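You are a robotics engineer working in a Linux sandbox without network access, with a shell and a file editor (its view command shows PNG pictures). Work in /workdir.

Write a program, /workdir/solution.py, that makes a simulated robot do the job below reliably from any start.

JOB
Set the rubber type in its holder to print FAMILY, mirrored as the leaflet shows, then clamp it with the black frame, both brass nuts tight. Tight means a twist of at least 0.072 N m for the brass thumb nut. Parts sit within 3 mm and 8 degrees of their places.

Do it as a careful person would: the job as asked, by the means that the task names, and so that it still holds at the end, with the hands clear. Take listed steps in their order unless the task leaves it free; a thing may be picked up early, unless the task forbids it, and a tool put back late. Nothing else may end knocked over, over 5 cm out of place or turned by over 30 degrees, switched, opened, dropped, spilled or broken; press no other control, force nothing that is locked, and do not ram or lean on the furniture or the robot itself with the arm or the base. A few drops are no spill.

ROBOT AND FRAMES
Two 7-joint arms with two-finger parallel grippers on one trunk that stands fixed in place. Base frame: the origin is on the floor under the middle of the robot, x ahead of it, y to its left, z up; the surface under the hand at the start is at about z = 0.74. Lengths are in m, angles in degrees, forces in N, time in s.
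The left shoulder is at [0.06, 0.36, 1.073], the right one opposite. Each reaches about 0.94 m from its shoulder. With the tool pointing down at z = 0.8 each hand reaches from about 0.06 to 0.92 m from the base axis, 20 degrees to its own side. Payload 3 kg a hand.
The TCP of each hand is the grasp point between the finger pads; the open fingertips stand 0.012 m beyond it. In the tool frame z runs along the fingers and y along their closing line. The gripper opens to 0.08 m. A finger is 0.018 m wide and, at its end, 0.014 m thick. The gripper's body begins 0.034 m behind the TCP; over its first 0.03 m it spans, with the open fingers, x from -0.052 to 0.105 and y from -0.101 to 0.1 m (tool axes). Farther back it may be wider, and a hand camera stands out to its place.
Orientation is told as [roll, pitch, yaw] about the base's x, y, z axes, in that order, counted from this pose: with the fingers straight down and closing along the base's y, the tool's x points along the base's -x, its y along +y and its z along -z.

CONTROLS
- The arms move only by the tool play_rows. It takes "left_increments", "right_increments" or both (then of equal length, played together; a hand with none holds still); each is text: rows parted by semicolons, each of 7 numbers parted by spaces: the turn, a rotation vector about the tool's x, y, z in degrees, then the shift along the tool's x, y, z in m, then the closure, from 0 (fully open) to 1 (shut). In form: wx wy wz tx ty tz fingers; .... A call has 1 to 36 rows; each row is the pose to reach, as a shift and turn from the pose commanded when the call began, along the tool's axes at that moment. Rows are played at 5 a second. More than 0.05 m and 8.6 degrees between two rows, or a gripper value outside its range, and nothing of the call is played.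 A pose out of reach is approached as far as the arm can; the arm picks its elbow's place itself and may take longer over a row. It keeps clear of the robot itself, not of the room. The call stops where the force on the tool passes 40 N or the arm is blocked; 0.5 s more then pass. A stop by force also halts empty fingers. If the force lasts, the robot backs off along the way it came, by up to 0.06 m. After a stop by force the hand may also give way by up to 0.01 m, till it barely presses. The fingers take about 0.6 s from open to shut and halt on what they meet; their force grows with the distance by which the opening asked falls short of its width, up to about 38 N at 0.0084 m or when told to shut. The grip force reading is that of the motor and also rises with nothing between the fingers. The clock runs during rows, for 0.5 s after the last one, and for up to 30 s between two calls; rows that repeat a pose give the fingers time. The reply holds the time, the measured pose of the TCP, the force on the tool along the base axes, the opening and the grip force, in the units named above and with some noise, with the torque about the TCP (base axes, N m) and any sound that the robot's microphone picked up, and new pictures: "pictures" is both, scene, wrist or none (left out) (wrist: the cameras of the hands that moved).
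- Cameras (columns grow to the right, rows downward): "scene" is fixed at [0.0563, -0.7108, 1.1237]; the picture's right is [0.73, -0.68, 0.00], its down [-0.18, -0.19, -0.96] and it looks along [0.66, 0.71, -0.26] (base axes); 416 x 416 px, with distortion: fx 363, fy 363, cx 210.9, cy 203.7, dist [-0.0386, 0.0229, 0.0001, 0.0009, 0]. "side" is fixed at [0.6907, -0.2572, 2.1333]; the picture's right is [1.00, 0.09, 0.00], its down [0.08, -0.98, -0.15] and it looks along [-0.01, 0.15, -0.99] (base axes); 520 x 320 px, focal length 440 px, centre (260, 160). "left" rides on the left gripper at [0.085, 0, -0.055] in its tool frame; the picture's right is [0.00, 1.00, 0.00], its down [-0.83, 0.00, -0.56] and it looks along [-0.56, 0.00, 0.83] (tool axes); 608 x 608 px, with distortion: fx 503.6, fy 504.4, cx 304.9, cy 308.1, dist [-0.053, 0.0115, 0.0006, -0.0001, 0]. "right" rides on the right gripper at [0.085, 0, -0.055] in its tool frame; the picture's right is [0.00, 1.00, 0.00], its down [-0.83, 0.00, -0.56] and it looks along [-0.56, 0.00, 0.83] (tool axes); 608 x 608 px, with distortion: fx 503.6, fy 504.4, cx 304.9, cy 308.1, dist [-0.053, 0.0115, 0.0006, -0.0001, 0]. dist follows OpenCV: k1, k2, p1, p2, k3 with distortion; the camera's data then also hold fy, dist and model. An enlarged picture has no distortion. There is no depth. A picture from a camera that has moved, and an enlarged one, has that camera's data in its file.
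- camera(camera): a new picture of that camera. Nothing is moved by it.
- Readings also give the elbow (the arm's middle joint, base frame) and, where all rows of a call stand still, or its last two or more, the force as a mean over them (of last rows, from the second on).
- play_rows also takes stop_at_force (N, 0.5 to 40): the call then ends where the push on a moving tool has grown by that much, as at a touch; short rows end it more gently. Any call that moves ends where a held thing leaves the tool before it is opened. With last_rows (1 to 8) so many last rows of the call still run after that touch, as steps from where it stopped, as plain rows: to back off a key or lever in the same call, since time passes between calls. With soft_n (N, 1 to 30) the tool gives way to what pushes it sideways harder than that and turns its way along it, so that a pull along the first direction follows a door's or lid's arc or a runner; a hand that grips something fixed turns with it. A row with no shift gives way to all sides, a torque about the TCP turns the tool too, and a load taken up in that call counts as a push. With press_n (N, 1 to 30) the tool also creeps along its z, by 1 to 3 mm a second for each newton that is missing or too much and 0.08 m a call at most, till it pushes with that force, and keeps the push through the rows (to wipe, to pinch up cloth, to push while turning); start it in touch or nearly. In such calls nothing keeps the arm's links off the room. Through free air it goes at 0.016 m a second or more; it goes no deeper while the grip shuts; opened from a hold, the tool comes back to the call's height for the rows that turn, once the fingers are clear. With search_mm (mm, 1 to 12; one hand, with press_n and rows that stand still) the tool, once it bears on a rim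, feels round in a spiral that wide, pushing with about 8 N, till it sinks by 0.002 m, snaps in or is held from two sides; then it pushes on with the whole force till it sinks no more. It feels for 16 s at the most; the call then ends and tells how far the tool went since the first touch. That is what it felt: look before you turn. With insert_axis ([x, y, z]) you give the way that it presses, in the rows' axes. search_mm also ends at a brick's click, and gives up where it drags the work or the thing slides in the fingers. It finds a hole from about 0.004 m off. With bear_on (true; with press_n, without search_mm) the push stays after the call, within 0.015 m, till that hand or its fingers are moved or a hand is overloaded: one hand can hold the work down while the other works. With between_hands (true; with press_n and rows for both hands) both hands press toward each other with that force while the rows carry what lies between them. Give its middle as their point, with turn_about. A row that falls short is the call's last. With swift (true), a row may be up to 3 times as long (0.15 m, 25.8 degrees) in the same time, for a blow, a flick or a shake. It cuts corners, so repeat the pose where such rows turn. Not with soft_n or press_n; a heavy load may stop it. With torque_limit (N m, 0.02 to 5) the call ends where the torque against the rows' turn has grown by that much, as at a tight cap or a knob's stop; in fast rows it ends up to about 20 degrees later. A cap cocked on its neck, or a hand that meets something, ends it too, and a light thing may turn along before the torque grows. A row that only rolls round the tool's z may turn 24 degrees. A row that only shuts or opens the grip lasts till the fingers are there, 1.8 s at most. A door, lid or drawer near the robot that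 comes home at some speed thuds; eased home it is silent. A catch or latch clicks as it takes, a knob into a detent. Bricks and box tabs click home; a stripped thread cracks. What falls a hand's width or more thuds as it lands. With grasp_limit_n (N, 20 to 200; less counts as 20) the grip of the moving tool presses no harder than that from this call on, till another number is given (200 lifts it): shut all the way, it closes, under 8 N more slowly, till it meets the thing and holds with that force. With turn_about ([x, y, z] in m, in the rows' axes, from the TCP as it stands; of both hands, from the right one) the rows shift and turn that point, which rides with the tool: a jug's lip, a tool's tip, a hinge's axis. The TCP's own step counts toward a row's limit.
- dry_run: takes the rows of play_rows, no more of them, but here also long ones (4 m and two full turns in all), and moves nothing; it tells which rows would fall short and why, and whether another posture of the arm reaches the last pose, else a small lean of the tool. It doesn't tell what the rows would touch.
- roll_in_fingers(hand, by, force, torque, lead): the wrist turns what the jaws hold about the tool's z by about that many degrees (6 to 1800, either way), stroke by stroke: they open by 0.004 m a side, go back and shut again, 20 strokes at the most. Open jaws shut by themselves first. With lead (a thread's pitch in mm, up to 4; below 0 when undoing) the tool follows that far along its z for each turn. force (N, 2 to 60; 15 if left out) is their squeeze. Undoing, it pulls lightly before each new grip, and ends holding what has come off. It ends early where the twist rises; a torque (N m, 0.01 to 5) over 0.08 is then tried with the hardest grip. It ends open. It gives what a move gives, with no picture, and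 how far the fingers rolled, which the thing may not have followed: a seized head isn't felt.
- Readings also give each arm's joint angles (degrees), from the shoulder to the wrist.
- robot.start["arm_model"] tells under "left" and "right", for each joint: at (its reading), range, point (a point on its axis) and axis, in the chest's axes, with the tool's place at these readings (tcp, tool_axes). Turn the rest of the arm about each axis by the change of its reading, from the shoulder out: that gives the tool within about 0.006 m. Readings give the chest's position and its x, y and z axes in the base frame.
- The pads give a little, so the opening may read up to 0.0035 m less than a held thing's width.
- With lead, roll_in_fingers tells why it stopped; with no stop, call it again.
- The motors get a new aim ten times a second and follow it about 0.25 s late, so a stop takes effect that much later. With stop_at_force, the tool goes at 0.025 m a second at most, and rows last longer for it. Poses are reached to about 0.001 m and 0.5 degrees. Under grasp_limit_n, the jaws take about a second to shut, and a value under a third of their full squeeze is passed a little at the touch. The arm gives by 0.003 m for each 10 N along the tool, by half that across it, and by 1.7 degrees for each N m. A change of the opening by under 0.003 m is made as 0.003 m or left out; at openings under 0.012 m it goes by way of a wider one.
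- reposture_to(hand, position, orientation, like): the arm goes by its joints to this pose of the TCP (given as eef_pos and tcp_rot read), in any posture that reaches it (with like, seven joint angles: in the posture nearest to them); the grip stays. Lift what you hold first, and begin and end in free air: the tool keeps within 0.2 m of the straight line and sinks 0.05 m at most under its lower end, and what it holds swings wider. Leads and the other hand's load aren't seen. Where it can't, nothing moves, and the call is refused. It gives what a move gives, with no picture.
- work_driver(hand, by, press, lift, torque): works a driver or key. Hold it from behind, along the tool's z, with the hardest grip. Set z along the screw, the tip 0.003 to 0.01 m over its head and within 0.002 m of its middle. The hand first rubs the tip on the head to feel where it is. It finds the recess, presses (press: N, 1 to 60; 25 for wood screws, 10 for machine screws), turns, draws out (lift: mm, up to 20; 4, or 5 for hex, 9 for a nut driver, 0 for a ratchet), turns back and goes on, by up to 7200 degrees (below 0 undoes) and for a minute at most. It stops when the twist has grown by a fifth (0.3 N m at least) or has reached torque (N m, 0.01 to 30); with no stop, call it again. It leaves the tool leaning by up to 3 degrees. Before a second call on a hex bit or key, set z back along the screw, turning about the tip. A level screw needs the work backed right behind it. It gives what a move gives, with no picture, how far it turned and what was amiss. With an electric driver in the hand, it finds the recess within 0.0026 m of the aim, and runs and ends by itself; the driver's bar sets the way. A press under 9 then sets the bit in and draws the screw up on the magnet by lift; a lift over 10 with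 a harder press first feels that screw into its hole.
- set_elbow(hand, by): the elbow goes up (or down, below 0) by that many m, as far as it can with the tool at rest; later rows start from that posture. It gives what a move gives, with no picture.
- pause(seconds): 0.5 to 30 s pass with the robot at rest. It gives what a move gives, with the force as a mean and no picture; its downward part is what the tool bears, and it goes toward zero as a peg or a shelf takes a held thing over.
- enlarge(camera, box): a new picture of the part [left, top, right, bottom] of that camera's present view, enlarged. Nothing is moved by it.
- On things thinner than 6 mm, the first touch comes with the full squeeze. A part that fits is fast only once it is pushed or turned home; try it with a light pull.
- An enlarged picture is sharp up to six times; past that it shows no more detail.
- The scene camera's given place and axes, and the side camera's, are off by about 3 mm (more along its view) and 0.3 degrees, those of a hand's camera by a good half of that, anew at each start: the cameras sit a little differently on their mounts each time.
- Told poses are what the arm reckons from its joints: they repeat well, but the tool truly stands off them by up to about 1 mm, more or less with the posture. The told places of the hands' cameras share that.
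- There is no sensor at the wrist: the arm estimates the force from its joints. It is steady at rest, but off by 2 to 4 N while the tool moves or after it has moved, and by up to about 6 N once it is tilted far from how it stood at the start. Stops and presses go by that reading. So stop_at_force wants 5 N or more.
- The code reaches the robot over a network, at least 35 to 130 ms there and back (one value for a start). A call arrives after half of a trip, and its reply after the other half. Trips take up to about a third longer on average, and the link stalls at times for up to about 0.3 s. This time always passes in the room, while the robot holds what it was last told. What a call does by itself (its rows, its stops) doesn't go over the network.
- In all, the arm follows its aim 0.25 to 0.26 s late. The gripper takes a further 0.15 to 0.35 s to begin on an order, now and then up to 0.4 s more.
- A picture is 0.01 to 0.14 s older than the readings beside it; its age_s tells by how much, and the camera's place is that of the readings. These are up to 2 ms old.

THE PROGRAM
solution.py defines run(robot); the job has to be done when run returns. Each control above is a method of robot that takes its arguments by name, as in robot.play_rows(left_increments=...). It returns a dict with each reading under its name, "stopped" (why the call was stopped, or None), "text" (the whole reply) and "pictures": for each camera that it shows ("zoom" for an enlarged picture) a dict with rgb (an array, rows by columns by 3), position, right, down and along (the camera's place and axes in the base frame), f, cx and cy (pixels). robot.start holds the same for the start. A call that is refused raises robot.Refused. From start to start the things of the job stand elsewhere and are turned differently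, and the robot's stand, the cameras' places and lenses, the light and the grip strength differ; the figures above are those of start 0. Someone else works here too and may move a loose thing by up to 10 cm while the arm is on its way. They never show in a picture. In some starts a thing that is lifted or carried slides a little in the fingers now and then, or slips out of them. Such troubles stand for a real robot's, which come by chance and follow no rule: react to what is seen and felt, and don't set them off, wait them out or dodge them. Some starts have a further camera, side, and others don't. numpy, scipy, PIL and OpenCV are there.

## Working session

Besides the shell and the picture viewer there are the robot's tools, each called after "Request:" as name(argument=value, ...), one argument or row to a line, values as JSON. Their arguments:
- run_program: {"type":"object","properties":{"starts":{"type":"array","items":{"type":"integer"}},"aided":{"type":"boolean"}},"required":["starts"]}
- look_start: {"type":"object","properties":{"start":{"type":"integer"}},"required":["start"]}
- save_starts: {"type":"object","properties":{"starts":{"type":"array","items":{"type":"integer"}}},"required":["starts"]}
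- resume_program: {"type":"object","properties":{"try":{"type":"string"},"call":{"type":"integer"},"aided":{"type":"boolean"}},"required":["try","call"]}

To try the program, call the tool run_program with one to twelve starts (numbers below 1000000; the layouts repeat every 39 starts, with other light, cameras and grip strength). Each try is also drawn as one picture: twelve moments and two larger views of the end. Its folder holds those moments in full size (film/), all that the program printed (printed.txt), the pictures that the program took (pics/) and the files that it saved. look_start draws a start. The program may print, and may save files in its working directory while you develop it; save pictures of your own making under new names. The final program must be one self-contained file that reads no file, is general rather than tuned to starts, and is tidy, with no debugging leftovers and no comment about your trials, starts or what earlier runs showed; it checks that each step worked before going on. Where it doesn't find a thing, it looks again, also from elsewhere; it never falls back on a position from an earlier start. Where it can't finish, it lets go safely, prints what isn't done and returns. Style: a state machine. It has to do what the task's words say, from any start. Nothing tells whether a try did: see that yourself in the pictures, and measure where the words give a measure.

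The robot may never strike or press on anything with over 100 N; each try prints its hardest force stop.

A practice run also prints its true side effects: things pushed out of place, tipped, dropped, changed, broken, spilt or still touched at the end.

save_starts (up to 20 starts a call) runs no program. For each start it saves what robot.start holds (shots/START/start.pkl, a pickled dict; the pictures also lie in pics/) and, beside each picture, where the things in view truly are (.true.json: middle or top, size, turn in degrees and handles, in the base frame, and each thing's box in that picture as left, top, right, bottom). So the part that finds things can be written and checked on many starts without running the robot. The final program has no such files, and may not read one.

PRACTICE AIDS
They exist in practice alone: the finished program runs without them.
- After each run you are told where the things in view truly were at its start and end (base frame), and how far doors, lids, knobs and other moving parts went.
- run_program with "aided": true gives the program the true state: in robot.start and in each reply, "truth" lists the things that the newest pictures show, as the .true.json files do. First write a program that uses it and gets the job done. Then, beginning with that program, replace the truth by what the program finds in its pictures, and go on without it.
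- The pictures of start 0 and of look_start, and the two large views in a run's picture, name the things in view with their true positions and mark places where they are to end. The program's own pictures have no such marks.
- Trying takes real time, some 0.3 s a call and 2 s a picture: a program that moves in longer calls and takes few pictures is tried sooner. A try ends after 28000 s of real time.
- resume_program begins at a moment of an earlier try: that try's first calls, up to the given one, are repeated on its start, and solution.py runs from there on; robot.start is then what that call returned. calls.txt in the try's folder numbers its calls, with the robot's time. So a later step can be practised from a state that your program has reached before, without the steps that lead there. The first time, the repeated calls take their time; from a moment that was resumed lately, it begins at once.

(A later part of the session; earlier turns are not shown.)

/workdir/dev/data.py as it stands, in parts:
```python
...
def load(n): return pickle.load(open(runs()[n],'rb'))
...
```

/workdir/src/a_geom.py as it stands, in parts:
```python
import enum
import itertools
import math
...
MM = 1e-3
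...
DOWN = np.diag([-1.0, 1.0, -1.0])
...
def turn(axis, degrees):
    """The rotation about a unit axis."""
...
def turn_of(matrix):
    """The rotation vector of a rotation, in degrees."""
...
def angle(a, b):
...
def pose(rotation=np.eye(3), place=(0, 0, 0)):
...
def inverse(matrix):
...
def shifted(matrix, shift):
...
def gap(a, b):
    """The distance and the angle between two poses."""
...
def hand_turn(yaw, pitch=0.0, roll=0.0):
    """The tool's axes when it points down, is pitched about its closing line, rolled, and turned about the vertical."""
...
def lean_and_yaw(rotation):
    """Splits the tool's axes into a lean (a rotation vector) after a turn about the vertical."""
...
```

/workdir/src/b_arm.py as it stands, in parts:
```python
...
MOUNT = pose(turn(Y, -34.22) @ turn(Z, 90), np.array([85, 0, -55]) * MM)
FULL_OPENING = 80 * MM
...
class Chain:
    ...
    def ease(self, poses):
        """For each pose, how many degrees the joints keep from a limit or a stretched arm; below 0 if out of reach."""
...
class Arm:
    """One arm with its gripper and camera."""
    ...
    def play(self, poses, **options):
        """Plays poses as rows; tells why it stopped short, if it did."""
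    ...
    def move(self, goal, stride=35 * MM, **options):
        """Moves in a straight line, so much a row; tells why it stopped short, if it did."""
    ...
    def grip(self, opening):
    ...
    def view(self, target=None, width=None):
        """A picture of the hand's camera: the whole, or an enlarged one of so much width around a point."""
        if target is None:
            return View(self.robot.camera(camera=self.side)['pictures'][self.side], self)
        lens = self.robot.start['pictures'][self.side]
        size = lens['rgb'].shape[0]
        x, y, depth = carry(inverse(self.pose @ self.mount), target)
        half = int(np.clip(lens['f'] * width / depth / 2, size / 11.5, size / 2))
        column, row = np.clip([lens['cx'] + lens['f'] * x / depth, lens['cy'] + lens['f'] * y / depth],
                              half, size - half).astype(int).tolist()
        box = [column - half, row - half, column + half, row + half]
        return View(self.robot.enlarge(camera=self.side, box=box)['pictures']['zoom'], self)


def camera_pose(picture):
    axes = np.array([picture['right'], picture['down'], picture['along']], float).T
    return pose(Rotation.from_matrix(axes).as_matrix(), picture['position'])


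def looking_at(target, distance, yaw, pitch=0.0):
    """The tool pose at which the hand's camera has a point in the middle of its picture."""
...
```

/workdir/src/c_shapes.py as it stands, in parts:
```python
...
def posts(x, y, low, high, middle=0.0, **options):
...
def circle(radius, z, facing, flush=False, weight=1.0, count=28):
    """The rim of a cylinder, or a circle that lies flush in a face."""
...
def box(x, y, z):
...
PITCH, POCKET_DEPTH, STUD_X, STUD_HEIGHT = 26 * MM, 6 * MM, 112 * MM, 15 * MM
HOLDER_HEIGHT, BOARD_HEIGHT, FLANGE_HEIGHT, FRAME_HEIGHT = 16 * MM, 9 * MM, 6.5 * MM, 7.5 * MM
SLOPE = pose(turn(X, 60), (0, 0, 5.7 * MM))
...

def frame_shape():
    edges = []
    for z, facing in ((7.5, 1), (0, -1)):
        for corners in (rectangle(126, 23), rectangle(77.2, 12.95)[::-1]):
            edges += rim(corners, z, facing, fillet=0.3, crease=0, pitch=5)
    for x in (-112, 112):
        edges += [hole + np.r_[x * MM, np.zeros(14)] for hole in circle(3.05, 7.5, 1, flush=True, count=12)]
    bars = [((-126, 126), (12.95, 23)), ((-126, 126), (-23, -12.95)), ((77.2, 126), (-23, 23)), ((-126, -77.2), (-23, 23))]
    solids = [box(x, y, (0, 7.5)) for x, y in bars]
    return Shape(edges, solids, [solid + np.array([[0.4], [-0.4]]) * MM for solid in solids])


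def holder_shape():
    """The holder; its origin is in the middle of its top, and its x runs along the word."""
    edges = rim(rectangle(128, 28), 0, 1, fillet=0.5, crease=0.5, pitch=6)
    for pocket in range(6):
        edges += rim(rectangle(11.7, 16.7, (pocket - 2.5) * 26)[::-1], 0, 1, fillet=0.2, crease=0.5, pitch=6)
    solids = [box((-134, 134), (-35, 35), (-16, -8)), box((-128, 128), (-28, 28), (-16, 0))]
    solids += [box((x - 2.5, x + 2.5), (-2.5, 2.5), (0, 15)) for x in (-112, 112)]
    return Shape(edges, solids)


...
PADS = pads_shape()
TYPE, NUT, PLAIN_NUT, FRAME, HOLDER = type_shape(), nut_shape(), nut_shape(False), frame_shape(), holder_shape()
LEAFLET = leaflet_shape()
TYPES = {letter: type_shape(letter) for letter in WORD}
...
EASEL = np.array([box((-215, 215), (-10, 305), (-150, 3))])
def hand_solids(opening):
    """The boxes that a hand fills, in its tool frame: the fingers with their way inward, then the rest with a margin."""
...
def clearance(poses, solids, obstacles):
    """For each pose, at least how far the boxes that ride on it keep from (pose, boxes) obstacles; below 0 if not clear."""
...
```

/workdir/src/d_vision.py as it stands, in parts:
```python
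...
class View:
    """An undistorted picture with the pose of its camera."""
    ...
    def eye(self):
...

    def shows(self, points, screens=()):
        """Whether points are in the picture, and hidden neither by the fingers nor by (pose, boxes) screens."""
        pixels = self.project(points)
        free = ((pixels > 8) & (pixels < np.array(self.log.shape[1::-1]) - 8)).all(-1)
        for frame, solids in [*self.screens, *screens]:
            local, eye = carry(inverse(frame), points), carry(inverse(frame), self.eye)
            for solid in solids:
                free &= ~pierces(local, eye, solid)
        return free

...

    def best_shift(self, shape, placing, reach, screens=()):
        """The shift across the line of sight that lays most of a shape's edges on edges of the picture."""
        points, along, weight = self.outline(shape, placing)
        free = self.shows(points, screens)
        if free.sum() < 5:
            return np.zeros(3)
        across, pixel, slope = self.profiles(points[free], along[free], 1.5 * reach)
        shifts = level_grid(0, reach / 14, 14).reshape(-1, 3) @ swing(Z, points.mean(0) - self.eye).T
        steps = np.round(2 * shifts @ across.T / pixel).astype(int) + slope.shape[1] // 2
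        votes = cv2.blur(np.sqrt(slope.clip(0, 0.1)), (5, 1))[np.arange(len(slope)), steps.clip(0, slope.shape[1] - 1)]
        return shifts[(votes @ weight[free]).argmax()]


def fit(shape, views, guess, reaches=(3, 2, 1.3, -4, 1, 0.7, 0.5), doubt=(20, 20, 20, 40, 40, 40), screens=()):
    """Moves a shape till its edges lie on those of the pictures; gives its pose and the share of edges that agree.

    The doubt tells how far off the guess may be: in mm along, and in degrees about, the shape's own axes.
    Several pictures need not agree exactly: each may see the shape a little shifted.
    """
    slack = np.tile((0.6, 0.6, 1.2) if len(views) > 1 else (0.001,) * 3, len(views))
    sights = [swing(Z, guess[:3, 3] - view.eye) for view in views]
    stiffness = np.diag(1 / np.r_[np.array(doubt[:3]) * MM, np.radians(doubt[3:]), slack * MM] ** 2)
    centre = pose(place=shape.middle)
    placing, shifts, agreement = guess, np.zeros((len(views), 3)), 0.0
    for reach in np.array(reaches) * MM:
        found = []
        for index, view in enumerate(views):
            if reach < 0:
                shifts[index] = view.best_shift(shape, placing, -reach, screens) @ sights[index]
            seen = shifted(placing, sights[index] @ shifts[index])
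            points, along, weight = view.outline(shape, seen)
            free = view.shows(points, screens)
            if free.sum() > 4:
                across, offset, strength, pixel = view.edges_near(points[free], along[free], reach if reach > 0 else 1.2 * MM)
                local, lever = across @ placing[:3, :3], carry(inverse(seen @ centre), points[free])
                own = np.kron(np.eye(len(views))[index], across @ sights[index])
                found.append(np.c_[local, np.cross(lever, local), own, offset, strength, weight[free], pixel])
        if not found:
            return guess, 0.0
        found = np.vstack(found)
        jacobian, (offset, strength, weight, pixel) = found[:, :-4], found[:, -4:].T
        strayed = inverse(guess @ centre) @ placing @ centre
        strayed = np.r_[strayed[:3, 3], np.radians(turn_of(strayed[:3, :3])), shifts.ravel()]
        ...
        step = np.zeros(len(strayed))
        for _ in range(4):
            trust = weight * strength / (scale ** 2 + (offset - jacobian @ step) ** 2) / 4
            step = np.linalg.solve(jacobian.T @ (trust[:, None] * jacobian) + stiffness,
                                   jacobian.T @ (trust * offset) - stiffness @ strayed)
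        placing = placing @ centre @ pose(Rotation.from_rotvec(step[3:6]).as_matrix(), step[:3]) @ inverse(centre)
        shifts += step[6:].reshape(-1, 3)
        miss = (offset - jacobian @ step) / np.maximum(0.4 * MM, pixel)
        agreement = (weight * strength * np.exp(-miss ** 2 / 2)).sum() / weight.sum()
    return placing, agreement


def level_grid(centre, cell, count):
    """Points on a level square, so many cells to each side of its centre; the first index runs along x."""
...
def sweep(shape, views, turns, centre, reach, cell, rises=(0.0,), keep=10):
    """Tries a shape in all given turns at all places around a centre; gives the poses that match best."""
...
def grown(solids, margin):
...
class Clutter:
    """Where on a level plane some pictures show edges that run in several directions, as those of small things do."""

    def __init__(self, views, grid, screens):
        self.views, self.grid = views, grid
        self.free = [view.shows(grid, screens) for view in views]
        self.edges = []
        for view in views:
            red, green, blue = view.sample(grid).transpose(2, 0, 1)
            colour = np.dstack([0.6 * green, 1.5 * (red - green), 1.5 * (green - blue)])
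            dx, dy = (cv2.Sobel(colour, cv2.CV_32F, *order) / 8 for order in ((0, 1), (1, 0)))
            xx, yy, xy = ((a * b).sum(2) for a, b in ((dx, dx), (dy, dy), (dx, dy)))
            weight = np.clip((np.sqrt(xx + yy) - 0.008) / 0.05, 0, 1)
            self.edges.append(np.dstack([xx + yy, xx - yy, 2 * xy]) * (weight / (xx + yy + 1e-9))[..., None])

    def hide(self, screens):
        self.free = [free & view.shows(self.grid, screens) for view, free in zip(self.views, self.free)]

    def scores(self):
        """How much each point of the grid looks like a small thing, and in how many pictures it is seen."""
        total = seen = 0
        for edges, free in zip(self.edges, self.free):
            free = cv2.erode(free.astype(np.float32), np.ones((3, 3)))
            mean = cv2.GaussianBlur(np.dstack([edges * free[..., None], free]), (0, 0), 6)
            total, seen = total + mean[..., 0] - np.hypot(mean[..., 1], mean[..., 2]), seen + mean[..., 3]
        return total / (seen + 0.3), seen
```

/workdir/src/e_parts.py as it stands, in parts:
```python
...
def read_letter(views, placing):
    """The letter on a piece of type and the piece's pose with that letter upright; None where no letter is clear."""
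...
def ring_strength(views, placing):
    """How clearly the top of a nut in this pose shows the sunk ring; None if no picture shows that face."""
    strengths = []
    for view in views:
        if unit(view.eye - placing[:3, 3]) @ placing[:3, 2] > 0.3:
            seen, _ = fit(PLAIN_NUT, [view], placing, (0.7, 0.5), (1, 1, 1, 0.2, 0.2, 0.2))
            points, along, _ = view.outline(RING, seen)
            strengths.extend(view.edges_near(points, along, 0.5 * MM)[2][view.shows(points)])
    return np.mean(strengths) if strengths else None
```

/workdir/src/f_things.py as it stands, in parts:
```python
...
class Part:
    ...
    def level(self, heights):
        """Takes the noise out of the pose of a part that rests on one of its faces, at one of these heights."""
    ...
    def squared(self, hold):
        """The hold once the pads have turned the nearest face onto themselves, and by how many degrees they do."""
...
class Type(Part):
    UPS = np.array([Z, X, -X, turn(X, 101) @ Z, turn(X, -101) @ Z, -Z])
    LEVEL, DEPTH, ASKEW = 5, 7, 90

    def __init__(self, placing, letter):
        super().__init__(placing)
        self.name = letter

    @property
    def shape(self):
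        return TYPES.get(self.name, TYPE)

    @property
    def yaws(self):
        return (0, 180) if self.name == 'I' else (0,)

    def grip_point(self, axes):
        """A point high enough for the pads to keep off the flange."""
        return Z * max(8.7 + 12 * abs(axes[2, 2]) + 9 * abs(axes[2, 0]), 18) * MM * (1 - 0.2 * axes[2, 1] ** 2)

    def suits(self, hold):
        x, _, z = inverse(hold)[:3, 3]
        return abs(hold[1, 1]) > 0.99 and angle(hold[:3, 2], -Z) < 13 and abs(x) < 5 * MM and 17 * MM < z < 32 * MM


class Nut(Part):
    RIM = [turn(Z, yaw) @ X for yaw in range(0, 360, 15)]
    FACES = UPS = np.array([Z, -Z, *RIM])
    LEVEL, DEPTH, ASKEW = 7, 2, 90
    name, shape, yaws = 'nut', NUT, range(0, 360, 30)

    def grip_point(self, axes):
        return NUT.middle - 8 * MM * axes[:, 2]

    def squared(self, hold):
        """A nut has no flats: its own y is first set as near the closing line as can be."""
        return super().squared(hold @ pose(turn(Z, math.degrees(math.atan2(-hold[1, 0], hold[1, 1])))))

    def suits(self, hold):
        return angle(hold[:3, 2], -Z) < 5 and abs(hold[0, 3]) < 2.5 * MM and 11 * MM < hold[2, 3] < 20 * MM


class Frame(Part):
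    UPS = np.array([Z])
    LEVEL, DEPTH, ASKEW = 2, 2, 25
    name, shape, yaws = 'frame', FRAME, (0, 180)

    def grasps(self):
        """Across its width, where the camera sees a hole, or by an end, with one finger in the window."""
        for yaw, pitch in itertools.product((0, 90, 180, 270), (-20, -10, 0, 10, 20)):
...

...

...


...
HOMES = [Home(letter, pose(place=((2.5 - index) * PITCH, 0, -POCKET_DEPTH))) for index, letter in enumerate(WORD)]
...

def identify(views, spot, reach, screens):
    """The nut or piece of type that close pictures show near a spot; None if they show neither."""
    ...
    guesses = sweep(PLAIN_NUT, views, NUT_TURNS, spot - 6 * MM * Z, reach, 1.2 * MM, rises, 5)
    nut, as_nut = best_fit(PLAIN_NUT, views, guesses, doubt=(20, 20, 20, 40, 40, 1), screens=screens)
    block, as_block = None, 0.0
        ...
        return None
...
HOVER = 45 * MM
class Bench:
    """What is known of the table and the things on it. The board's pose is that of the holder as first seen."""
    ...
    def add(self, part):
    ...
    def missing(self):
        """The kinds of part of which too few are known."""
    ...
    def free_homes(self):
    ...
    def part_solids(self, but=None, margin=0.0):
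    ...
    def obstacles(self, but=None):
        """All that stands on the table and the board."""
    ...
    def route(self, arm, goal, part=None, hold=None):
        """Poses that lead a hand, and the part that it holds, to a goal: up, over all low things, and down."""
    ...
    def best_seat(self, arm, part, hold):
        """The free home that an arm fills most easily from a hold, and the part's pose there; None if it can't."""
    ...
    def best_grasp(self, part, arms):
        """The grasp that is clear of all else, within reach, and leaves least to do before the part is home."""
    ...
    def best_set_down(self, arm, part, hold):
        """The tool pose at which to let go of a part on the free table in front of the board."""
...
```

```bash
cd /workdir; python - <<'E'
s=open('src/d_vision.py').read()
s=s.replace('''    def shows(self, points, screens=()):
        """Whether points are in the picture, and hidden neither by the fingers nor by (pose, boxes) screens."""''','''    def behind(self, screens):
        """The same view, with more (pose, boxes) screens than the fingers."""
        view = copy.copy(self)
        view.screens = self.screens + screens
        return view

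    def shows(self, points):
        """Whether points are in the picture and not behind a screen."""''')
s=s.replace("in [*self.screens, *screens]:","in self.screens:")
s=s.replace("def best_shift(self, shape, placing, reach, screens=()):","def best_shift(self, shape, placing, reach):")
s=s.replace("self.shows(points, screens)","self.shows(points)").replace("view.shows(points, screens)","view.shows(points)").replace("-reach, screens)","-reach)")
s=s.replace("doubt=(20, 20, 20, 40, 40, 40), screens=()):","doubt=(20, 20, 20, 40, 40, 40), axes=np.eye(3)):")
s=s.replace('''    The doubt tells how far off the guess may be: in mm along, and in degrees about, the shape's own axes.
''','''    Each round looks for edges so many mm to either side; a reach below 0 first tries all shifts that wide.
    The doubt tells how far off the guess may be: in mm along, and in degrees about, the given axes.
''')
s=s.replace('''    centre = pose(place=shape.middle)
''','''    centre = pose(guess[:3, :3].T @ axes, shape.middle)
''')
s=s.replace('''        found = []
        for index, view''','''        found, whole = [], 0.0
        for index, view''')
s=s.replace('''            free = view.shows(points)
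            if free.sum() > 4:''','''            free, whole = view.shows(points), whole + weight.sum()
            if free.sum() > 4:''')
s=s.replace("local, lever = across @ placing[:3, :3], carry","local, lever = across @ (placing @ centre)[:3, :3], carry")
s=s.replace("np.exp(-miss ** 2 / 2)).sum() / weight.sum()","np.exp(-miss ** 2 / 2)).sum() / max(weight.sum(), whole / 4)")
s=s.replace('''    def __init__(self, views, grid, screens):
        self.views, self.grid = views, grid
        self.free = [view.shows(grid, screens) for view in views]
        self.edges = []
        for view in views:''','''    def __init__(self, views, grid):
        self.views, self.grid = views, grid
        self.free = [True] * len(views)
        self.edges = []
        for view in views:''')
s=s.replace('''        self.free = [free & view.shows(self.grid, screens) for view, free in zip(self.views, self.free)]
''','''        """Leaves out what the pictures show of these things, be they over the plane or under it."""
        self.free = [free & view.behind(screens).shows(view.eye + 1.2 * (self.grid - view.eye))
                     for view, free in zip(self.views, self.free)]
''')
s=s.replace('''    def scores(self):
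        """How much each point of the grid looks like a small thing, and in how many pictures it is seen."""''','''    def scores(self):
        """How much each point of the grid looks like a small thing."""''').replace("return total / (seen + 0.3), seen","return total / (seen + 0.3)")
open('src/d_vision.py','w').write(s)
s=open('src/a_geom.py').read()
s=s.replace("import enum\n","import copy\nimport enum\n")
open('src/a_geom.py','w').write(s)

s=open('src/f_things.py').read()
s=s.replace("def identify(views, spot, reach, screens):","def identify(views, spot, reach):").replace(", doubt=(20, 20, 20, 40, 40, 1), screens=screens)",")").replace(", screens=screens","")
open('src/f_things.py','w').write(s)

s=open('src/c_shapes.py').read()
s=s.replace('''    for x in (-112, 112):
        edges += [hole + np.r_[x * MM, np.zeros(14)] for hole in circle(3.05, 7.5, 1, flush=True, count=12)]
''','''    edges += at_studs(circle(3.05, 7.5, 1, flush=True, count=12))
''')
s=s.replace('''def frame_shape():''','''def at_studs(edges):
    return [run + np.r_[x, np.zeros(14)] for run in edges for x in (STUD_X, -STUD_X)]


def frame_shape():''')
s=s.replace('''    solids = [box((-134, 134)''','''    edges += at_studs(circle(2.5, 15, 1, count=8) + posts(2.5, 2.5, 8.5, 15, fillet=2.5, crease=0))
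    solids = [box((-134, 134)''')
open('src/c_shapes.py','w').write(s)

s=open('src/b_arm.py').read()
s=s.replace('''            return View(self.robot.camera(camera=self.side)['pictures'][self.side], self)
''','''            view = View(self.robot.camera(camera=self.side)['pictures'][self.side], self)
            return self.calibrated(view) if self.mount is MOUNT and self.opening > FULL_OPENING - MM else view
''')
s=s.replace('''

def camera_pose(''','''
    def calibrated(self, view):
        """Finds from the open pads in a picture how the camera sits on its mount; gives the view, corrected."""
        bare = copy.copy(view)
        bare.screens = []
        pads, agreement = fit(PADS, [bare], view.tool, (4, 3, 2, 1, 0.5, 0.4), (4, 4, 4, 0.1, 0.1, 0.15), view.tool[:3, :3])
        if agreement > 0.8:
            self.mount = inverse(pads) @ view.pose
            view.pose = view.tool @ self.mount
        return view


def camera_pose(''')
open('src/b_arm.py','w').write(s)
E
cat > src/g_job.py <<'E'


# ---------------------------------------------------------------- the job

TOUCH = 8.0
TIGHT = 0.1
MOST_PICKS = 12
MOST_TROUBLES = 25


class Trouble(Exception):
    """A move did not end as planned."""


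class State(enum.Enum):
    FIND_BENCH, SURVEY, CHOOSE, PICK, CARRY, SET_DOWN, SEAT, SCREW, CONFIRM, REVIEW, RECOVER, FINISH = range(12)


def backed(tool, distance):
    return tool @ pose(place=-distance * Z)


class Job:
    """The state machine: each state is the method of its name, and gives the next state."""

    def __init__(self, robot):
        self.refused = robot.Refused
        self.arms = [Arm(robot, 'left'), Arm(robot, 'right')]
        self.bench = Bench()
        self.part = self.hold = self.place = self.lost_at = None
        self.picks = self.troubles = 0

    def run(self):
        state = State.FIND_BENCH
        while state is not None:
            try:
                state = getattr(self, state.name.lower())()
            except (Trouble, self.refused) as trouble:
                print(f'{state.name}: {trouble}')
                self.troubles += 1
                state = State.RECOVER if self.troubles < MOST_TROUBLES else None

    # ------------------------------------------------------------ moving

    @property
    def arm(self):
        """The arm at work; the other one waits aside."""
        return self.arms[0]

    def use(self, arm):
        if arm is not self.arm:
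            self.park()
            self.arms.reverse()

    def park(self):
        self.travel(pose(hand_turn(0), [0.40, 0.48 * self.arm.sign, 1.03]))

    def travel(self, goal):
        """Takes the hand to a pose through free air."""
        held = (self.part, self.hold) if self.hold is not None else ()
        for _ in range(2):
            stopped = self.arm.play(self.bench.route(self.arm, goal, *held) + [goal])
            if stopped:
                raise Trouble(stopped)
            distance, twist = gap(self.arm.pose, goal)
            if distance < 5 * MM and twist < 2:
                return
        raise Trouble('the arm fell short of its goal')

    def feel(self, goal, stride=5 * MM):
        """Moves gently in a straight line; tells whether the hand touched something on the way."""
        stopped = self.arm.move(goal, stride, stop_at_force=TOUCH)
        if stopped and 'as much as was asked' not in stopped:
            raise Trouble(stopped)
        return bool(stopped)

    def withdraw(self, way):
        stopped = self.arm.move(shifted(self.arm.pose, HOVER * way), 12 * MM)
        if stopped:
            raise Trouble(stopped)

    def let_go(self):
        """Opens the fingers a little and draws them back along themselves."""
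        self.part.pose, self.hold = self.arm.pose @ self.hold, None
        self.arm.grip(self.arm.opening + 11 * MM)
        self.withdraw(-self.arm.pose[:3, 2])

    # ------------------------------------------------------------ looking

    def stand_to_see(self, target, distance, yaws, pitch=0.0):
        """Takes the better placed hand to a pose that sees a point for each yaw, and yields at each."""
        ways = list(itertools.product((1, 1.25, 1.5, 1.8), (0, -12), (1, 0.5)))
        plans = []
        for arm in self.arms:
            cost, stations = 3 * (arm is not self.arm), []
            for yaw in sorted(yaws, key=lambda yaw: abs(yaw - lean_and_yaw(arm.pose[:3, :3])[1])):
                tools = np.array([looking_at(target, far * distance, share * yaw, pitch + lean) for far, lean, share in ways])
                good = arm.chain.ease(tools) > 10
                if self.bench.board is not None:
                    good &= clearance(tools, hand_solids(FULL_OPENING), self.bench.obstacles()) > 15 * MM
                cost += good.argmax() if good.any() else 100
                stations += list(tools[good][:1])
            plans.append((cost + 40 * max(0, -arm.sign * target[1] - 0.1), arm, stations))
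        _, arm, stations = min(plans, key=lambda plan: plan[0])
        self.use(arm)
        arm.closure = 0.0
        for station in stations:
            self.travel(station)
            yield

    def look(self, target, distance, yaws, pitch=0.0, width=None):
        """Pictures of a point, one for each yaw of the hand that can be had; enlarged if a width is given."""
        return [self.arm.view(*(target, width) if width else ()) for _ in self.stand_to_see(target, distance, yaws, pitch)]

    def inspect(self, spot, reach=24 * MM):
        """Looks closely at a spot, and notes the nut or piece of type that is there."""
        screens = self.bench.part_solids(margin=MM) + [(self.bench.holder, grown(HOLDER.solids, -MM))]
        views = [view.behind(screens) for view in self.look(spot, 0.2, (-35, 35), width=0.065 + 2 * reach)]
        part = identify(views, spot, reach) if views else None
        if part is None or any(np.linalg.norm(known.centre - part.centre) < 9 * MM for known in self.bench.parts
                               if not isinstance(known, Frame)):
            return None
        self.bench.add(part)
        return part

    def find_frame(self, views):
        """Finds the frame in wide pictures, and measures it from nearer."""
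        centre = self.bench.board[:3, 3] - (HOLDER_HEIGHT - 4 * MM) * Z
        turns = [turn(Z, yaw) for yaw in range(0, 180, 3)]
        guesses = sweep(FRAME, views, turns, centre, 0.3, 3.5 * MM, keep=5)
        rough, agreement = best_fit(FRAME, views, guesses, reaches=(6, 4, 3, 2, 1), doubt=(10, 10, 6, 4, 4, 5))
        if agreement > 0.5:
            near = self.look(rough[:3, 3], 0.3, (-30, 30), 8)
            placing, agreement = fit(FRAME, near, rough, (4, 2, 1.3, 1, 0.7), (10, 10, 6, 4, 4, 5))
            if agreement > 0.65:
                self.bench.add(Frame(placing))

    def search(self, views):
        """Finds the missing parts in wide pictures: each spot that looks like a small thing gets a close look."""
        bench = self.bench
        if Frame in bench.missing():
            self.find_frame(views)
        clutter = Clutter(views, level_grid(bench.board[:3, 3] - 7 * MM * Z, 2 * MM, 230)[60:350])
        clutter.hide([(bench.leaflet @ SLOPE, EASEL), (bench.holder, grown(HOLDER.solids, 4 * MM))]
                     + bench.part_solids(margin=4 * MM))
        tried = np.zeros(clutter.grid.shape[:2], bool)
        for _ in range(14):
            scores = np.where(tried, 0, clutter.scores())
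            if not {Type, Nut} & set(bench.missing()) or scores.max() < 0.36:
                break
            spot = clutter.grid[np.unravel_index(scores.argmax(), scores.shape)]
            part = self.inspect(spot)
            if part is None:
                tried |= np.linalg.norm(clutter.grid - spot, axis=2) < 20 * MM
            else:
                clutter.hide([(part.pose, grown(part.shape.solids, 4 * MM))])

    def measure_holder(self, view):
        """Measures the holder, which has some play, as this arm sees it from close by."""
        screens = self.bench.part_solids(margin=0.6 * MM)
        holder, agreement = fit(HOLDER, [view.behind(screens)], self.bench.holder, (-3, 1.3, 1, 0.7, 0.5, 0.5),
                                (3, 3, 1, 0.03, 0.03, 0.7))
        if agreement > 0.4:
            self.bench.holder = holder
        return agreement > 0.4

    def measure_hold(self, view):
        """Measures how the part sits in the fingers; tells whether it could."""
        part, tool = self.part, view.tool
        placing, agreement = fit(part.shape, [view], tool @ self.hold, (-4, 2, 1.3, 1, 0.7, 0.5, 0.4),
                                 (3, 1, 1.5, 1, 6, 1), tool[:3, :3])
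        if agreement < 0.65:
            turns = [turn(Y, pitch) @ turn(Z, yaw) for pitch in range(-60, 61, 15) for yaw in (0, -35, 35, 90)]
            guesses = [tool @ pose(rotation) @ self.hold for rotation in turns]
            placing, agreement = best_fit(part.shape, [view], guesses + [placing], reaches=(-9, 3, 2, 1.3, 1, 0.7, 0.5),
                                          doubt=(8, 2, 6, 15, 15, 15), axes=tool[:3, :3])
        if agreement < 0.55:
            return False
        if isinstance(part, Type):
            letter, upright = read_letter([view], placing)
            part.name, placing = (letter, upright) if letter else (part.name, placing)
        self.hold, part.pose = inverse(tool) @ placing, placing
        return True

    def lose(self, near):
        """Forgets the part at hand, which is not where it was thought to be."""
        self.bench.parts.remove(self.part)
        self.part, self.hold = None, None
        self.lost_at = np.array([*near[:2], self.bench.table + 20 * MM])
        return State.SURVEY

    def look_again(self):
        """Measures the part at hand anew after it was put down or may have been pushed."""
        failed = self.part.failed_grasps
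        state = self.lose(self.part.centre)
        part = self.inspect(self.lost_at, 16 * MM)
        if part is None:
            return state
        part.failed_grasps = failed
        return State.CHOOSE

    # ------------------------------------------------------------ states

    def find_bench(self):
        """Finds the holder, and the leaflet that stands behind it."""
        bench = self.bench
        turns = [turn(Z, yaw) for yaw in range(-120, -59, 3)]
        self.use(self.arms[self.arm.side == 'left'])
        for x, y in ((0.66, -0.05), (0.66, 0.15), (0.66, -0.25), (0.52, -0.05)):
            centre = np.array([x, y, 0.765])
            views = self.look(centre, 0.47, (0,), 22)
            guesses = sweep(HOLDER, views, turns, centre, 0.2, 2.5 * MM, keep=3)
            holder, agreement = best_fit(HOLDER, views, guesses, reaches=(5, 3, 2, 1), doubt=(10, 10, 8, 0.03, 0.03, 5))
            if agreement < 0.6:
                continue
            near = self.look(holder[:3, 3] + 0.04 * X, 0.3, (-40, 40), 8)
            holder, _ = fit(HOLDER, near, holder, (4, 2, 1, 0.5, 0.5), (10, 10, 5, 0.03, 0.03, 5))
            centre = carry(holder, [0, 0.23, 0.025])
            views = self.look(centre - 0.06 * X, 0.45, (0,))
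            yaws = [turn(Z, yaw) @ holder[:3, :3] for yaw in np.arange(-9, 9.1, 1.5)]
            guesses = sweep(LEAFLET, views, yaws, centre, 0.13, 3 * MM, keep=4)
            leaflet, agreement = best_fit(LEAFLET, views + near, guesses, reaches=(5, 3, 2), doubt=(10, 10, 0.3, 0.1, 0.1, 3))
            if agreement > 0.45:
                bench.board, bench.holder, bench.leaflet = holder, holder, leaflet
                return State.SURVEY
        print('The holder and the leaflet were not found.')
        return State.FINISH

    def survey(self):
        """Finds what is missing: near where it was lost, all over the board, farther out, and on the holder."""
        bench = self.bench
        middle = bench.board[:3, 3] - 10 * MM * Z
        rounds = [[(middle + [0.07, 0, 0], 0.42, (0,), 14), (middle + [0.05, -0.2, 0], 0.42, (-5, 35), 14),
                   (middle + [0.05, 0.2, 0], 0.42, (-35, 5), 14)],
                  [(middle + [x, y, 0], 0.4, (-30, 30), 14) for y in (0.28, 0, -0.28) for x in (0.1, -0.14)]]
        if self.lost_at is not None:
            rounds.insert(0, [(self.lost_at, 0.34, (-30, 30), 14)])
        for stations in rounds:
            self.search([view for station in stations for view in self.look(*station)])
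            if self.lost_at is not None and bench.missing():
                self.inspect(self.lost_at + 10 * MM * Z)
            self.lost_at = None
            if not bench.missing():
                return State.CHOOSE
        for x in np.linspace(-0.12, 0.12, 7):
            if bench.missing():
                self.inspect(carry(bench.holder, [x, 0, 10 * MM]))
        if bench.missing():
            print('Not every part was found.')
            return State.FINISH
        return State.CHOOSE

    def choose(self):
        """Picks out the part for the next free home; failing that, a piece whose letter is in doubt."""
        homes = self.bench.free_homes()
        if not homes:
            return State.REVIEW
        loose = [part for part in self.bench.parts if part.home is None]
        names = [part.name for part in self.bench.parts]
        parts = [part for part in loose if part.name == homes[0].name]
        parts = parts or [part for part in loose if part.name is None]
        parts = parts or [part for part in loose if isinstance(part, Type) and names.count(part.name) > 1]
        self.picks += 1
        if not parts or self.picks > MOST_PICKS:
            return State.FINISH
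        self.part = parts[self.picks // 3 % len(parts)]
        return State.PICK

    def pick(self):
        """Grips the part, after a last look from just over it, and lifts it."""
        bench, part = self.bench, self.part
        grasp = bench.best_grasp(part, self.arms)
        if grasp is None:
            return self.look_again()
        self.use(grasp.arm)
        arm, local = self.arm, inverse(part.pose) @ grasp.pose
        arm.closure = 1 - grasp.opening / FULL_OPENING
        part.failed_grasps.append(grasp.pose)
        place = bench.best_seat(arm, part, inverse(local))
        if isinstance(part, Frame) and place:
            self.travel(shifted(bench.holder @ place[1] @ local, 35 * MM * Z))
            self.measure_holder(arm.view())
        self.travel(backed(grasp.pose, HOVER))
        view = arm.view() if isinstance(part, Frame) else arm.view(part.centre, 0.07)
        placing, agreement = fit(part.shape, [view.behind(bench.part_solids(part))], part.pose,
                                 (-5, 2, 1.3, 1, 0.7, 0.5), (3, 3, 0.3, 0.3, 0.3, 3))
        if agreement < 0.5 or gap(placing, part.pose)[0] > 8 * MM:
            return self.lose(part.centre)
        part.pose = placing
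        tool = placing @ local
        if self.feel(backed(tool, 0.6 * HOVER)) or self.feel(tool):
            if gap(arm.pose, tool)[0] > 3 * MM:
                arm.move(backed(tool, HOVER), 12 * MM)
                return self.look_again()
            arm.move(backed(arm.pose, 1.5 * MM))
        arm.grip(0)
        if arm.opening < 6 * MM:
            self.withdraw(Z)
            return self.lose(part.centre)
        self.hold = part.squared(inverse(arm.pose) @ part.pose)[0]
        part.failed_grasps = []
        self.withdraw(Z)
        return State.CARRY

    def carry(self):
        """Takes the part over its home and measures both there; where the hold does not allow that, it is put down."""
        bench, arm, part = self.bench, self.arm, self.part
        for _ in range(3):
            self.place = bench.best_seat(arm, part, self.hold)
            if self.place is None or part.name != bench.free_homes()[0].name:
                break
            hover = shifted(bench.holder @ self.place[1] @ inverse(self.hold), HOVER * Z)
            self.travel(hover)
            view, name = arm.view(), part.name
            if not self.measure_hold(view) or not (isinstance(part, Frame) or self.measure_holder(view)):
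                break
            distance, twist = gap(arm.pose @ self.hold, shifted(bench.holder @ self.place[1], HOVER * Z))
            if part.name == name and part.suits(self.hold) and distance < 8 * MM and twist < 8:
                return State.SEAT
        return State.SET_DOWN

    def set_down(self):
        """Puts the part on the free table, as upright as the hand can turn it, to be gripped anew."""
        bench, arm, part = self.bench, self.arm, self.part
        tool = bench.best_set_down(arm, part, self.hold)
        self.travel(shifted(tool, HOVER * Z))
        self.measure_hold(arm.view())
        tool = bench.best_set_down(arm, part, self.hold)
        if gap(arm.pose, shifted(tool, HOVER * Z))[1] > 15 or gap(arm.pose, shifted(tool, HOVER * Z))[0] > 20 * MM:
            self.travel(shifted(tool, HOVER * Z))
        if not self.feel(shifted(tool, 20 * MM * Z)):
            self.feel(tool, 3 * MM)
        self.let_go()
        if isinstance(part, Frame):
            part.level(np.array([bench.table]))
            return State.CHOOSE
        return self.look_again()

    def height_over_home(self):
        return (self.arm.pose @ self.hold)[2, 3] - (self.bench.holder @ self.place[1])[2, 3]

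    def seat(self):
        """Lowers the part into its home in stages; where it bears on a rim, it feels round for the way in."""
        arm, part = self.arm, self.part
        goal = self.bench.holder @ self.place[1] @ inverse(self.hold)
        for height in part.STAGES:
            if self.feel(shifted(goal, height * MM * Z), 5 * MM if height > 0 else 2 * MM):
                break
        for _ in range(3):
            height = self.height_over_home()
            if height < part.SEATED * MM:
                break
            stopped = arm.play([arm.pose] * 5, press_n=TOUCH, search_mm=2.5, insert_axis=(-arm.pose[2, :3]).round(3).tolist())
            if arm.opening < 6 * MM:
                raise Trouble(stopped)
            if height - self.height_over_home() < 1.5 * MM:
                break
        if self.height_over_home() > part.SEATED * MM:
            self.withdraw(Z)
            self.picks += 1
            return State.CARRY if self.picks % 3 else State.SET_DOWN
        if isinstance(part, Nut):
            return State.SCREW
        self.let_go()
        return State.CONFIRM

    def screw(self):
        """Runs the nut down its stud until the twist is well over what counts as tight."""
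        arm, part = self.arm, self.part
        self.hold = None
        part.pose = self.bench.holder @ self.place[1]
        for _ in range(6):
            stopped = arm.call('roll_in_fingers', hand=arm.side, by=1800, lead=0.8, torque=TIGHT)
            if stopped:
                break
        arm.closure = 1 - arm.opening / FULL_OPENING
        self.withdraw(Z)
        if stopped and 'rose to the torque' in stopped:
            return State.CONFIRM
        return self.look_again()

    def confirm(self):
        """Checks in a picture that the part is in its home."""
        bench, part = self.bench, self.part
        view = self.arm.view()
        self.measure_holder(view)
        if not self.is_home(part, bench.holder @ self.place[1], [view]):
            return self.lose(part.centre) if isinstance(part, Frame) else self.look_again()
        part.home, part.pose, self.picks = self.place[0], bench.holder @ self.place[1], 0
        print(f'{part.name} is in its place.')
        return State.CHOOSE

    def is_home(self, part, home, views):
        screens = self.bench.part_solids(part, -0.3 * MM) + [(self.bench.holder, grown(HOLDER.solids, -0.3 * MM))]
        placing, agreement = fit(part.shape, [view.behind(screens) for view in views], home, (2, 1.3, 1, 0.7, 0.5),
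                                 (2, 2, 2, 3, 3, 3))
        distance, twist = gap(placing, home)
        return agreement > 0.45 and distance < 2.5 * MM and twist < 6

    def review(self):
        """A last look at the whole stamp."""
        views = self.look(self.bench.holder[:3, 3], 0.27, (-25, 25), 14)
        self.bench.holder = fit(HOLDER, [view.behind(self.bench.part_solids()) for view in views], self.bench.holder,
                                (2, 1, 0.7), (2, 2, 1, 0.03, 0.03, 0.5))[0]
        for part in self.bench.parts:
            if part.home is not None and not self.is_home(part, part.pose, views):
                print(f'{part.name} does not seem to be in its place any more.')
        return State.FINISH

    def recover(self):
        """After a move that was stopped: gets the hand clear, and finds out what it still holds."""
        arm, place = self.arm, self.arm.pose[:3, 3]
        arm.play([arm.pose] * 3)
        if self.bench.board is None:
            return State.FIND_BENCH
        if place[2] < self.bench.table + 0.1:
            arm.move(shifted(arm.pose, HOVER * Z), 12 * MM)
        if self.hold is not None and arm.opening > 6 * MM:
            return State.CARRY if self.troubles % 3 else State.SET_DOWN
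        if self.hold is not None:
            return self.lose(place)
        return State.SURVEY if self.bench.missing() else State.CHOOSE

    def finish(self):
        """Takes the hands away and tells what is not done."""
        self.park()
        undone = [home.name for home in self.bench.free_homes()]
        print('Not done: ' + ', '.join(undone) + '.' if undone else 'The type is set and clamped.')


def run(robot):
    Job(robot).run()
E
python - <<'E'
s=open('/workdir/src/f_things.py').read()
s=s.replace("5, 7, 90\n","5, 7, 90\n    STAGES, SEATED = (26, 15, 8.5, -1.5), 2\n").replace("7, 2, 90\n","7, 2, 90\n    STAGES, SEATED = (26, 16, 9.5, 2), 5.6\n").replace("2, 2, 25\n","2, 2, 25\n    STAGES, SEATED = (35, 27, 17, -1.5), 2\n")
open('/workdir/src/f_things.py','w').write(s)
E
cat > dev/hooks.py <<'E'


# ======== practice hooks
import pickle as _pk, time as _tm, sys as _sys, traceback as _tb
_G = dict(n=0, truth={}, job=None, fits=[])
def _f(a, k=1): return np.array2string(np.round(np.asarray(a, float), k) + 0.0, separator=',', max_line_width=200).replace(' ', '')
def _wrap(cls, name, after):
    old = getattr(cls, name)
    def new(self, *a, **k):
        r = old(self, *a, **k); after(self, r, *a, **k); return r
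    setattr(cls, name, new)
_vi = View.__init__
def _view_init(self, picture, arm):
    _vi(self, picture, arm); _G['n'] += 1; self.no = _G['n']
    d = {k: v for k, v in picture.items() if k != 'rgb'}
    d.update(png=cv2.imencode('.png', picture['rgb'])[1], side=arm.side, opening=arm.opening, mount=arm.mount, t=arm.reply['t'])
    _pk.dump(d, open(f'v{self.no:03d}.pkl', 'wb'))
View.__init__ = _view_init
_fit = fit
def fit(shape, views, guess, *a, **k):
    r = _fit(shape, views, guess, *a, **k)
    who = _sys._getframe(1).f_code.co_name
    name = [n for n, s in dict(PADS=PADS, TYPE=TYPE, NUT=NUT, PLAIN_NUT=PLAIN_NUT, FRAME=FRAME, HOLDER=HOLDER, LEAFLET=LEAFLET, **TYPES).items() if s is shape][0]
    if who not in ('<genexpr>', 'read_letter', 'ring_strength'):
        print(f'   fit {who} {name} v{[v.no for v in views]} q{r[1]:.2f} d{_f(1000 * (carry(r[0], shape.middle) - carry(guess, shape.middle)))} r{_f(turn_of(r[0][:3, :3] @ guess[:3, :3].T))}')
        _G['fits'].append(dict(who=who, name=name, views=[v.no for v in views], screens=[v.screens for v in views], guess=guess, pose=r[0], q=r[1], a=a, k=k))
    return r
_bf = best_fit
def best_fit(shape, views, guesses, **k):
    r = _bf(shape, views, guesses, **k)
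    print(f'   best {_sys._getframe(1).f_code.co_name} v{[v.no for v in views]} q{r[1]:.2f} at {_f(carry(r[0], shape.middle), 4)}')
    return r
def _pp(p): return f'{p.name} {_f(p.centre, 4)} tilt{angle(p.pose[:3, 2], Z):.0f} yaw{math.degrees(math.atan2(p.pose[1, 0], p.pose[0, 0])):.0f}'
_wrap(Bench, 'add', lambda s, r, p: print('  add', _pp(p)))
def _tp(T):
    R = T[:3, :3]; y = R[:, 1]; yaw = math.degrees(math.atan2(-y[0], y[1])); roll = math.degrees(math.asin(y[2]))
    M = (turn(Z, yaw) @ turn(X, roll)).T @ R @ DOWN
    return f'{_f(T[:3, 3], 4)} y{yaw:.0f} p{math.degrees(math.atan2(M[0, 2], M[0, 0])):.0f} r{roll:.0f}'
_wrap(Bench, 'best_grasp', lambda s, r, p, arms: print('  grasp', _pp(p), '->', r and f'{r.arm.side} c{r.cost:.1f} {_tp(r.pose)} w{r.opening * 1000:.0f}'))
_wrap(Bench, 'best_set_down', lambda s, r, arm, p, hold: print('  setdown', _tp(r), 'tilt', round(angle((r @ hold)[:3, 2], Z))))
_wrap(Job, 'measure_hold', lambda s, r, v: print('  hold', r, s.part.name, _f(1000 * inverse(s.hold)[:3, 3]), 'up', _f(s.hold[:3, 2], 3), 'open', s.arm.opening))
def _felt(s, r, goal, *a):
    print(f'   feel {r} err{_f(1000 * (s.arm.pose - goal)[:3, 3])} rot{_f(turn_of(s.arm.pose[:3, :3] @ goal[:3, :3].T), 2)} F{s.arm.reply[s.arm.side + "_force"]}')
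_wrap(Job, 'feel', _felt)
def _called(s, r, control, **k):
    if control != 'play_rows' or 'search_mm' in k or (r and 'as was asked' not in r):
        print('   call', control, 'search' * ('search_mm' in k), '->', r, s.reply.get('fingers rolled', ''), _f(s.pose[:3, 3], 4), 'open', s.opening, 'F', s.reply[s.side + '_force'], 'T', s.reply[s.side + '_torque'])
_wrap(Arm, 'call', _called)
def _state(name):
    old = getattr(Job, name)
    def new(self):
        print(f'== {name} t{self.arm.reply["t"]:.0f} call{_G["robot"].n} cpu{_tm.process_time():.0f}')
        _pk.dump(dict(state=name, n=_G['n'], bench=self.bench.__dict__ | dict(parts=[(type(p).__name__, p.__dict__ | dict(home=[h is p.home for h in HOMES])) for p in self.bench.parts]),
                      part=self.bench.parts.index(self.part) if self.part in self.bench.parts else None, hold=self.hold,
                      place=self.place and ([h is self.place[0] for h in HOMES].index(True), self.place[1]), lost_at=self.lost_at,
                      arms=[(a.side, a.mount, a.offset, a.closure) for a in self.arms], start=_G['start']), open(f's{_G["robot"].n:03d}.pkl', 'wb'))
        return old(self)
    setattr(Job, name, new)
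for _s in State: _state(_s.name.lower())
class _Count:
    def __init__(s, robot): s.r, s.n, s.start, s.Refused = robot, 0, robot.start, robot.Refused
    def __getattr__(s, name):
        def call(**k):
            r = getattr(s.r, name)(**k); s.n += 1; return r
        return call
def run(robot):
    robot = _G['robot'] = _Count(robot)
    saved = _pk.load(open(RESUME, 'rb')) if RESUME else None
    now = robot.start
    if saved: robot.start = saved['start']; robot.n = int(RESUME[-7:-4]); _G['n'] = saved['n']
    _G['start'] = {k: v for k, v in robot.start.items() if k != 'pictures'} | dict(pictures={k: dict(v, rgb=np.zeros((608, 1, 1), np.uint8)) for k, v in robot.start['pictures'].items()})
    job = Job(robot)
    if saved:
        job.arms.sort(key=lambda a: a.side != saved['arms'][0][0])
        for a, (_, m, o, c) in zip(job.arms, saved['arms']): a.mount, a.offset, a.closure = m, o, c
        rep = now if 'left_eef_pos' in now else robot.pause(seconds=0.5)
        for a in job.arms: a.reply = rep
        job.bench.__dict__.update(saved['bench']); parts = []
        for kind, d in saved['bench']['parts']:
            p = globals()[kind].__new__(globals()[kind]); p.__dict__.update(d); p.home = HOMES[d['home'].index(True)] if True in d['home'] else None; parts.append(p)
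        job.bench.parts = parts; job.part = None if saved['part'] is None else parts[saved['part']]
        job.hold, job.lost_at = saved['hold'], saved['lost_at']; job.place = saved['place'] and (HOMES[saved['place'][0]], saved['place'][1])
        first = [getattr(job, saved['state'])]; fb = job.find_bench
        job.find_bench = lambda: (first.pop() if first else fb)()
    try:
        job.run()
    except Exception:
        print(_tb.format_exc())
    finally:
        _pk.dump(_G['fits'], open('fits.pkl', 'wb'))
    print('end t', job.arm.reply['t'], 'views', _G['n'], 'troubles', job.troubles)
E
cat > build.sh <<'E'
#!/bin/bash
# build.sh [dev [resume-file]]
cd /workdir; cat src/[a-z]_*.py > solution.py
if [ "$1" = dev ]; then echo "RESUME = '$2'" >> solution.py; cat dev/hooks.py >> solution.py; fi
python -c "import solution" && wc -l solution.py
E
chmod +x build.sh; ./build.sh dev; python -m pyflakes solution.py 2>/dev/null | head
```

```text
1554 solution.py
```

Request:
run_program(
  starts=[2],
)

```text
start 2: the program ran to its end; ended at 15 s after 9 calls; force stops 0; side effects: none; picture: runs/011_start2/film.png
truly, at the start (base frame, m): rubber type f middle [0.784, 0.164, 0.756], turned -166.0 degrees; rubber type a middle [0.593, -0.236, 0.765], turned -171.0 degrees; rubber type m middle [0.62, 0.317, 0.765], turned -115.0 degrees; rubber type i middle [0.788, -0.135, 0.756], turned 133.0 degrees; rubber type l middle [0.752, 0.358, 0.756], turned 61.0 degrees; rubber type y middle [0.697, -0.143, 0.765], turned 41.0 degrees; black clamp frame middle [0.705, 0.146, 0.753], turned 98.0 degrees; brass thumb nut middle [0.619, 0.205, 0.754], turned 32.0 degrees; brass thumb nut middle [0.714, -0.227, 0.754], turned 24.0 degrees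; metal type holder middle [0.615, 0.03, 0.764], turned -90.0 degrees; rubber type board middle [0.64, 0.03, 0.748], turned -90.0 degrees; word stamp leaflet middle [0.917, 0.077, 0.873], turned -90.0 degrees; foam sticker p middle [0.668, -0.473, 0.754], turned -90.0 degrees; foam sticker r middle [0.746, -0.473, 0.754], turned -90.0 degrees; foam sticker f middle [0.59, -0.473, 0.754], turned -90.0 degrees; foam sticker c middle [0.668, -0.539, 0.754], turned -90.0 degrees
truly, at the end (base frame, m): rubber type f middle [0.784, 0.164, 0.756], turned -166.0 degrees; rubber type a middle [0.593, -0.236, 0.765], turned -171.0 degrees; rubber type m middle [0.62, 0.317, 0.765], turned -115.0 degrees; rubber type i middle [0.788, -0.135, 0.756], turned 133.0 degrees; rubber type l middle [0.752, 0.358, 0.756], turned 61.0 degrees; rubber type y middle [0.697, -0.143, 0.765], turned 41.0 degrees; black clamp frame middle [0.705, 0.146, 0.753], turned 98.0 degrees; brass thumb nut middle [0.619, 0.205, 0.754], turned 32.0 degrees; brass thumb nut middle [0.714, -0.227, 0.754], turned 24.0 degrees; metal type holder middle [0.615, 0.03, 0.764], turned -90.0 degrees; rubber type board middle [0.64, 0.03, 0.748], turned -90.0 degrees; word stamp leaflet middle [0.917, 0.077, 0.873], turned -90.0 degrees
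== find_bench t0 call0 cpu1
   fit calibrated PADS v[1] q0.99 d[-0.4,-0.8,0.5] r[0.,0.,0.1]
   best find_bench v[1] q0.91 at [0.6141,0.0295,0.7649]
   fit find_bench HOLDER v[2, 3] q0.83 d[-0.2,0.4,-0.1] r[0.,0.,0.]
   best find_bench v[4, 2, 3] q0.78 at [0.8513,0.0779,0.7904]
== survey t15 call9 cpu5
Traceback (most recent call last):
  File "solution.py", line 1549, in run
    job.run()
    ~~~~~~~^^
  File "solution.py", line 1067, in run
    state = getattr(self, state.name.lower())()
  File "solution.py", line 1520, in new
    return old(self)
  File "solution.py", line 1269, in survey
    self.search([view for station in stations for view in self.look(*station)])
                                                          ~~~~~~~~~^^^^^^^^^^
  File "solution.py", line 1143, in look
    return [self.arm.view(*(target, width) if width else ()) for _ in self.stand_to_see(target, distance, yaws, pitch)]
                                                                      ~~~~~~~~~~~~~~~~~^^^^^^^^^^^^^^^^^^^^^^^^^^^^^^^
  File "solution.py", line 1138, in stand_to_see
    self.travel(station)
    ~~~~~~~~~~~^^^^^^^^^
  File "solution.py", line 1092, in travel
    stopped = self.arm.play(self.bench.route(self.arm, goal, *held) + [goal])
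                            ~~~~~~~~~~~~~~~~^^^^^^^^^^^^^^^^^^^^^^^
  File "solution.py", line 939, in route
    bodies = [(np.eye(4), hand_solids(arm.opening))] + [(hold, part.shape.solids)] * (part is not None)
                                                               ^^^^^^^^^^
AttributeError: 'NoneType' object has no attribute 'shape'

end t 14.7 views 4 troubles 0
```

```bash
cd /workdir; sed -i 's/\[(np.eye(4), hand_solids(arm.opening))\] + \[(hold, part.shape.solids)\] \* (part is not None)/[(np.eye(4), hand_solids(arm.opening))] + ([(hold, part.shape.solids)] if part else [])/' src/f_things.py; sed -i 's/9<=int(f.split(.\/.)\[-2\]\[:3\])<=11/9<=int(f.split("\/")[-2][:3])<=10/' dev/data.py; ./build.sh dev
```

```text
1554 solution.py
```

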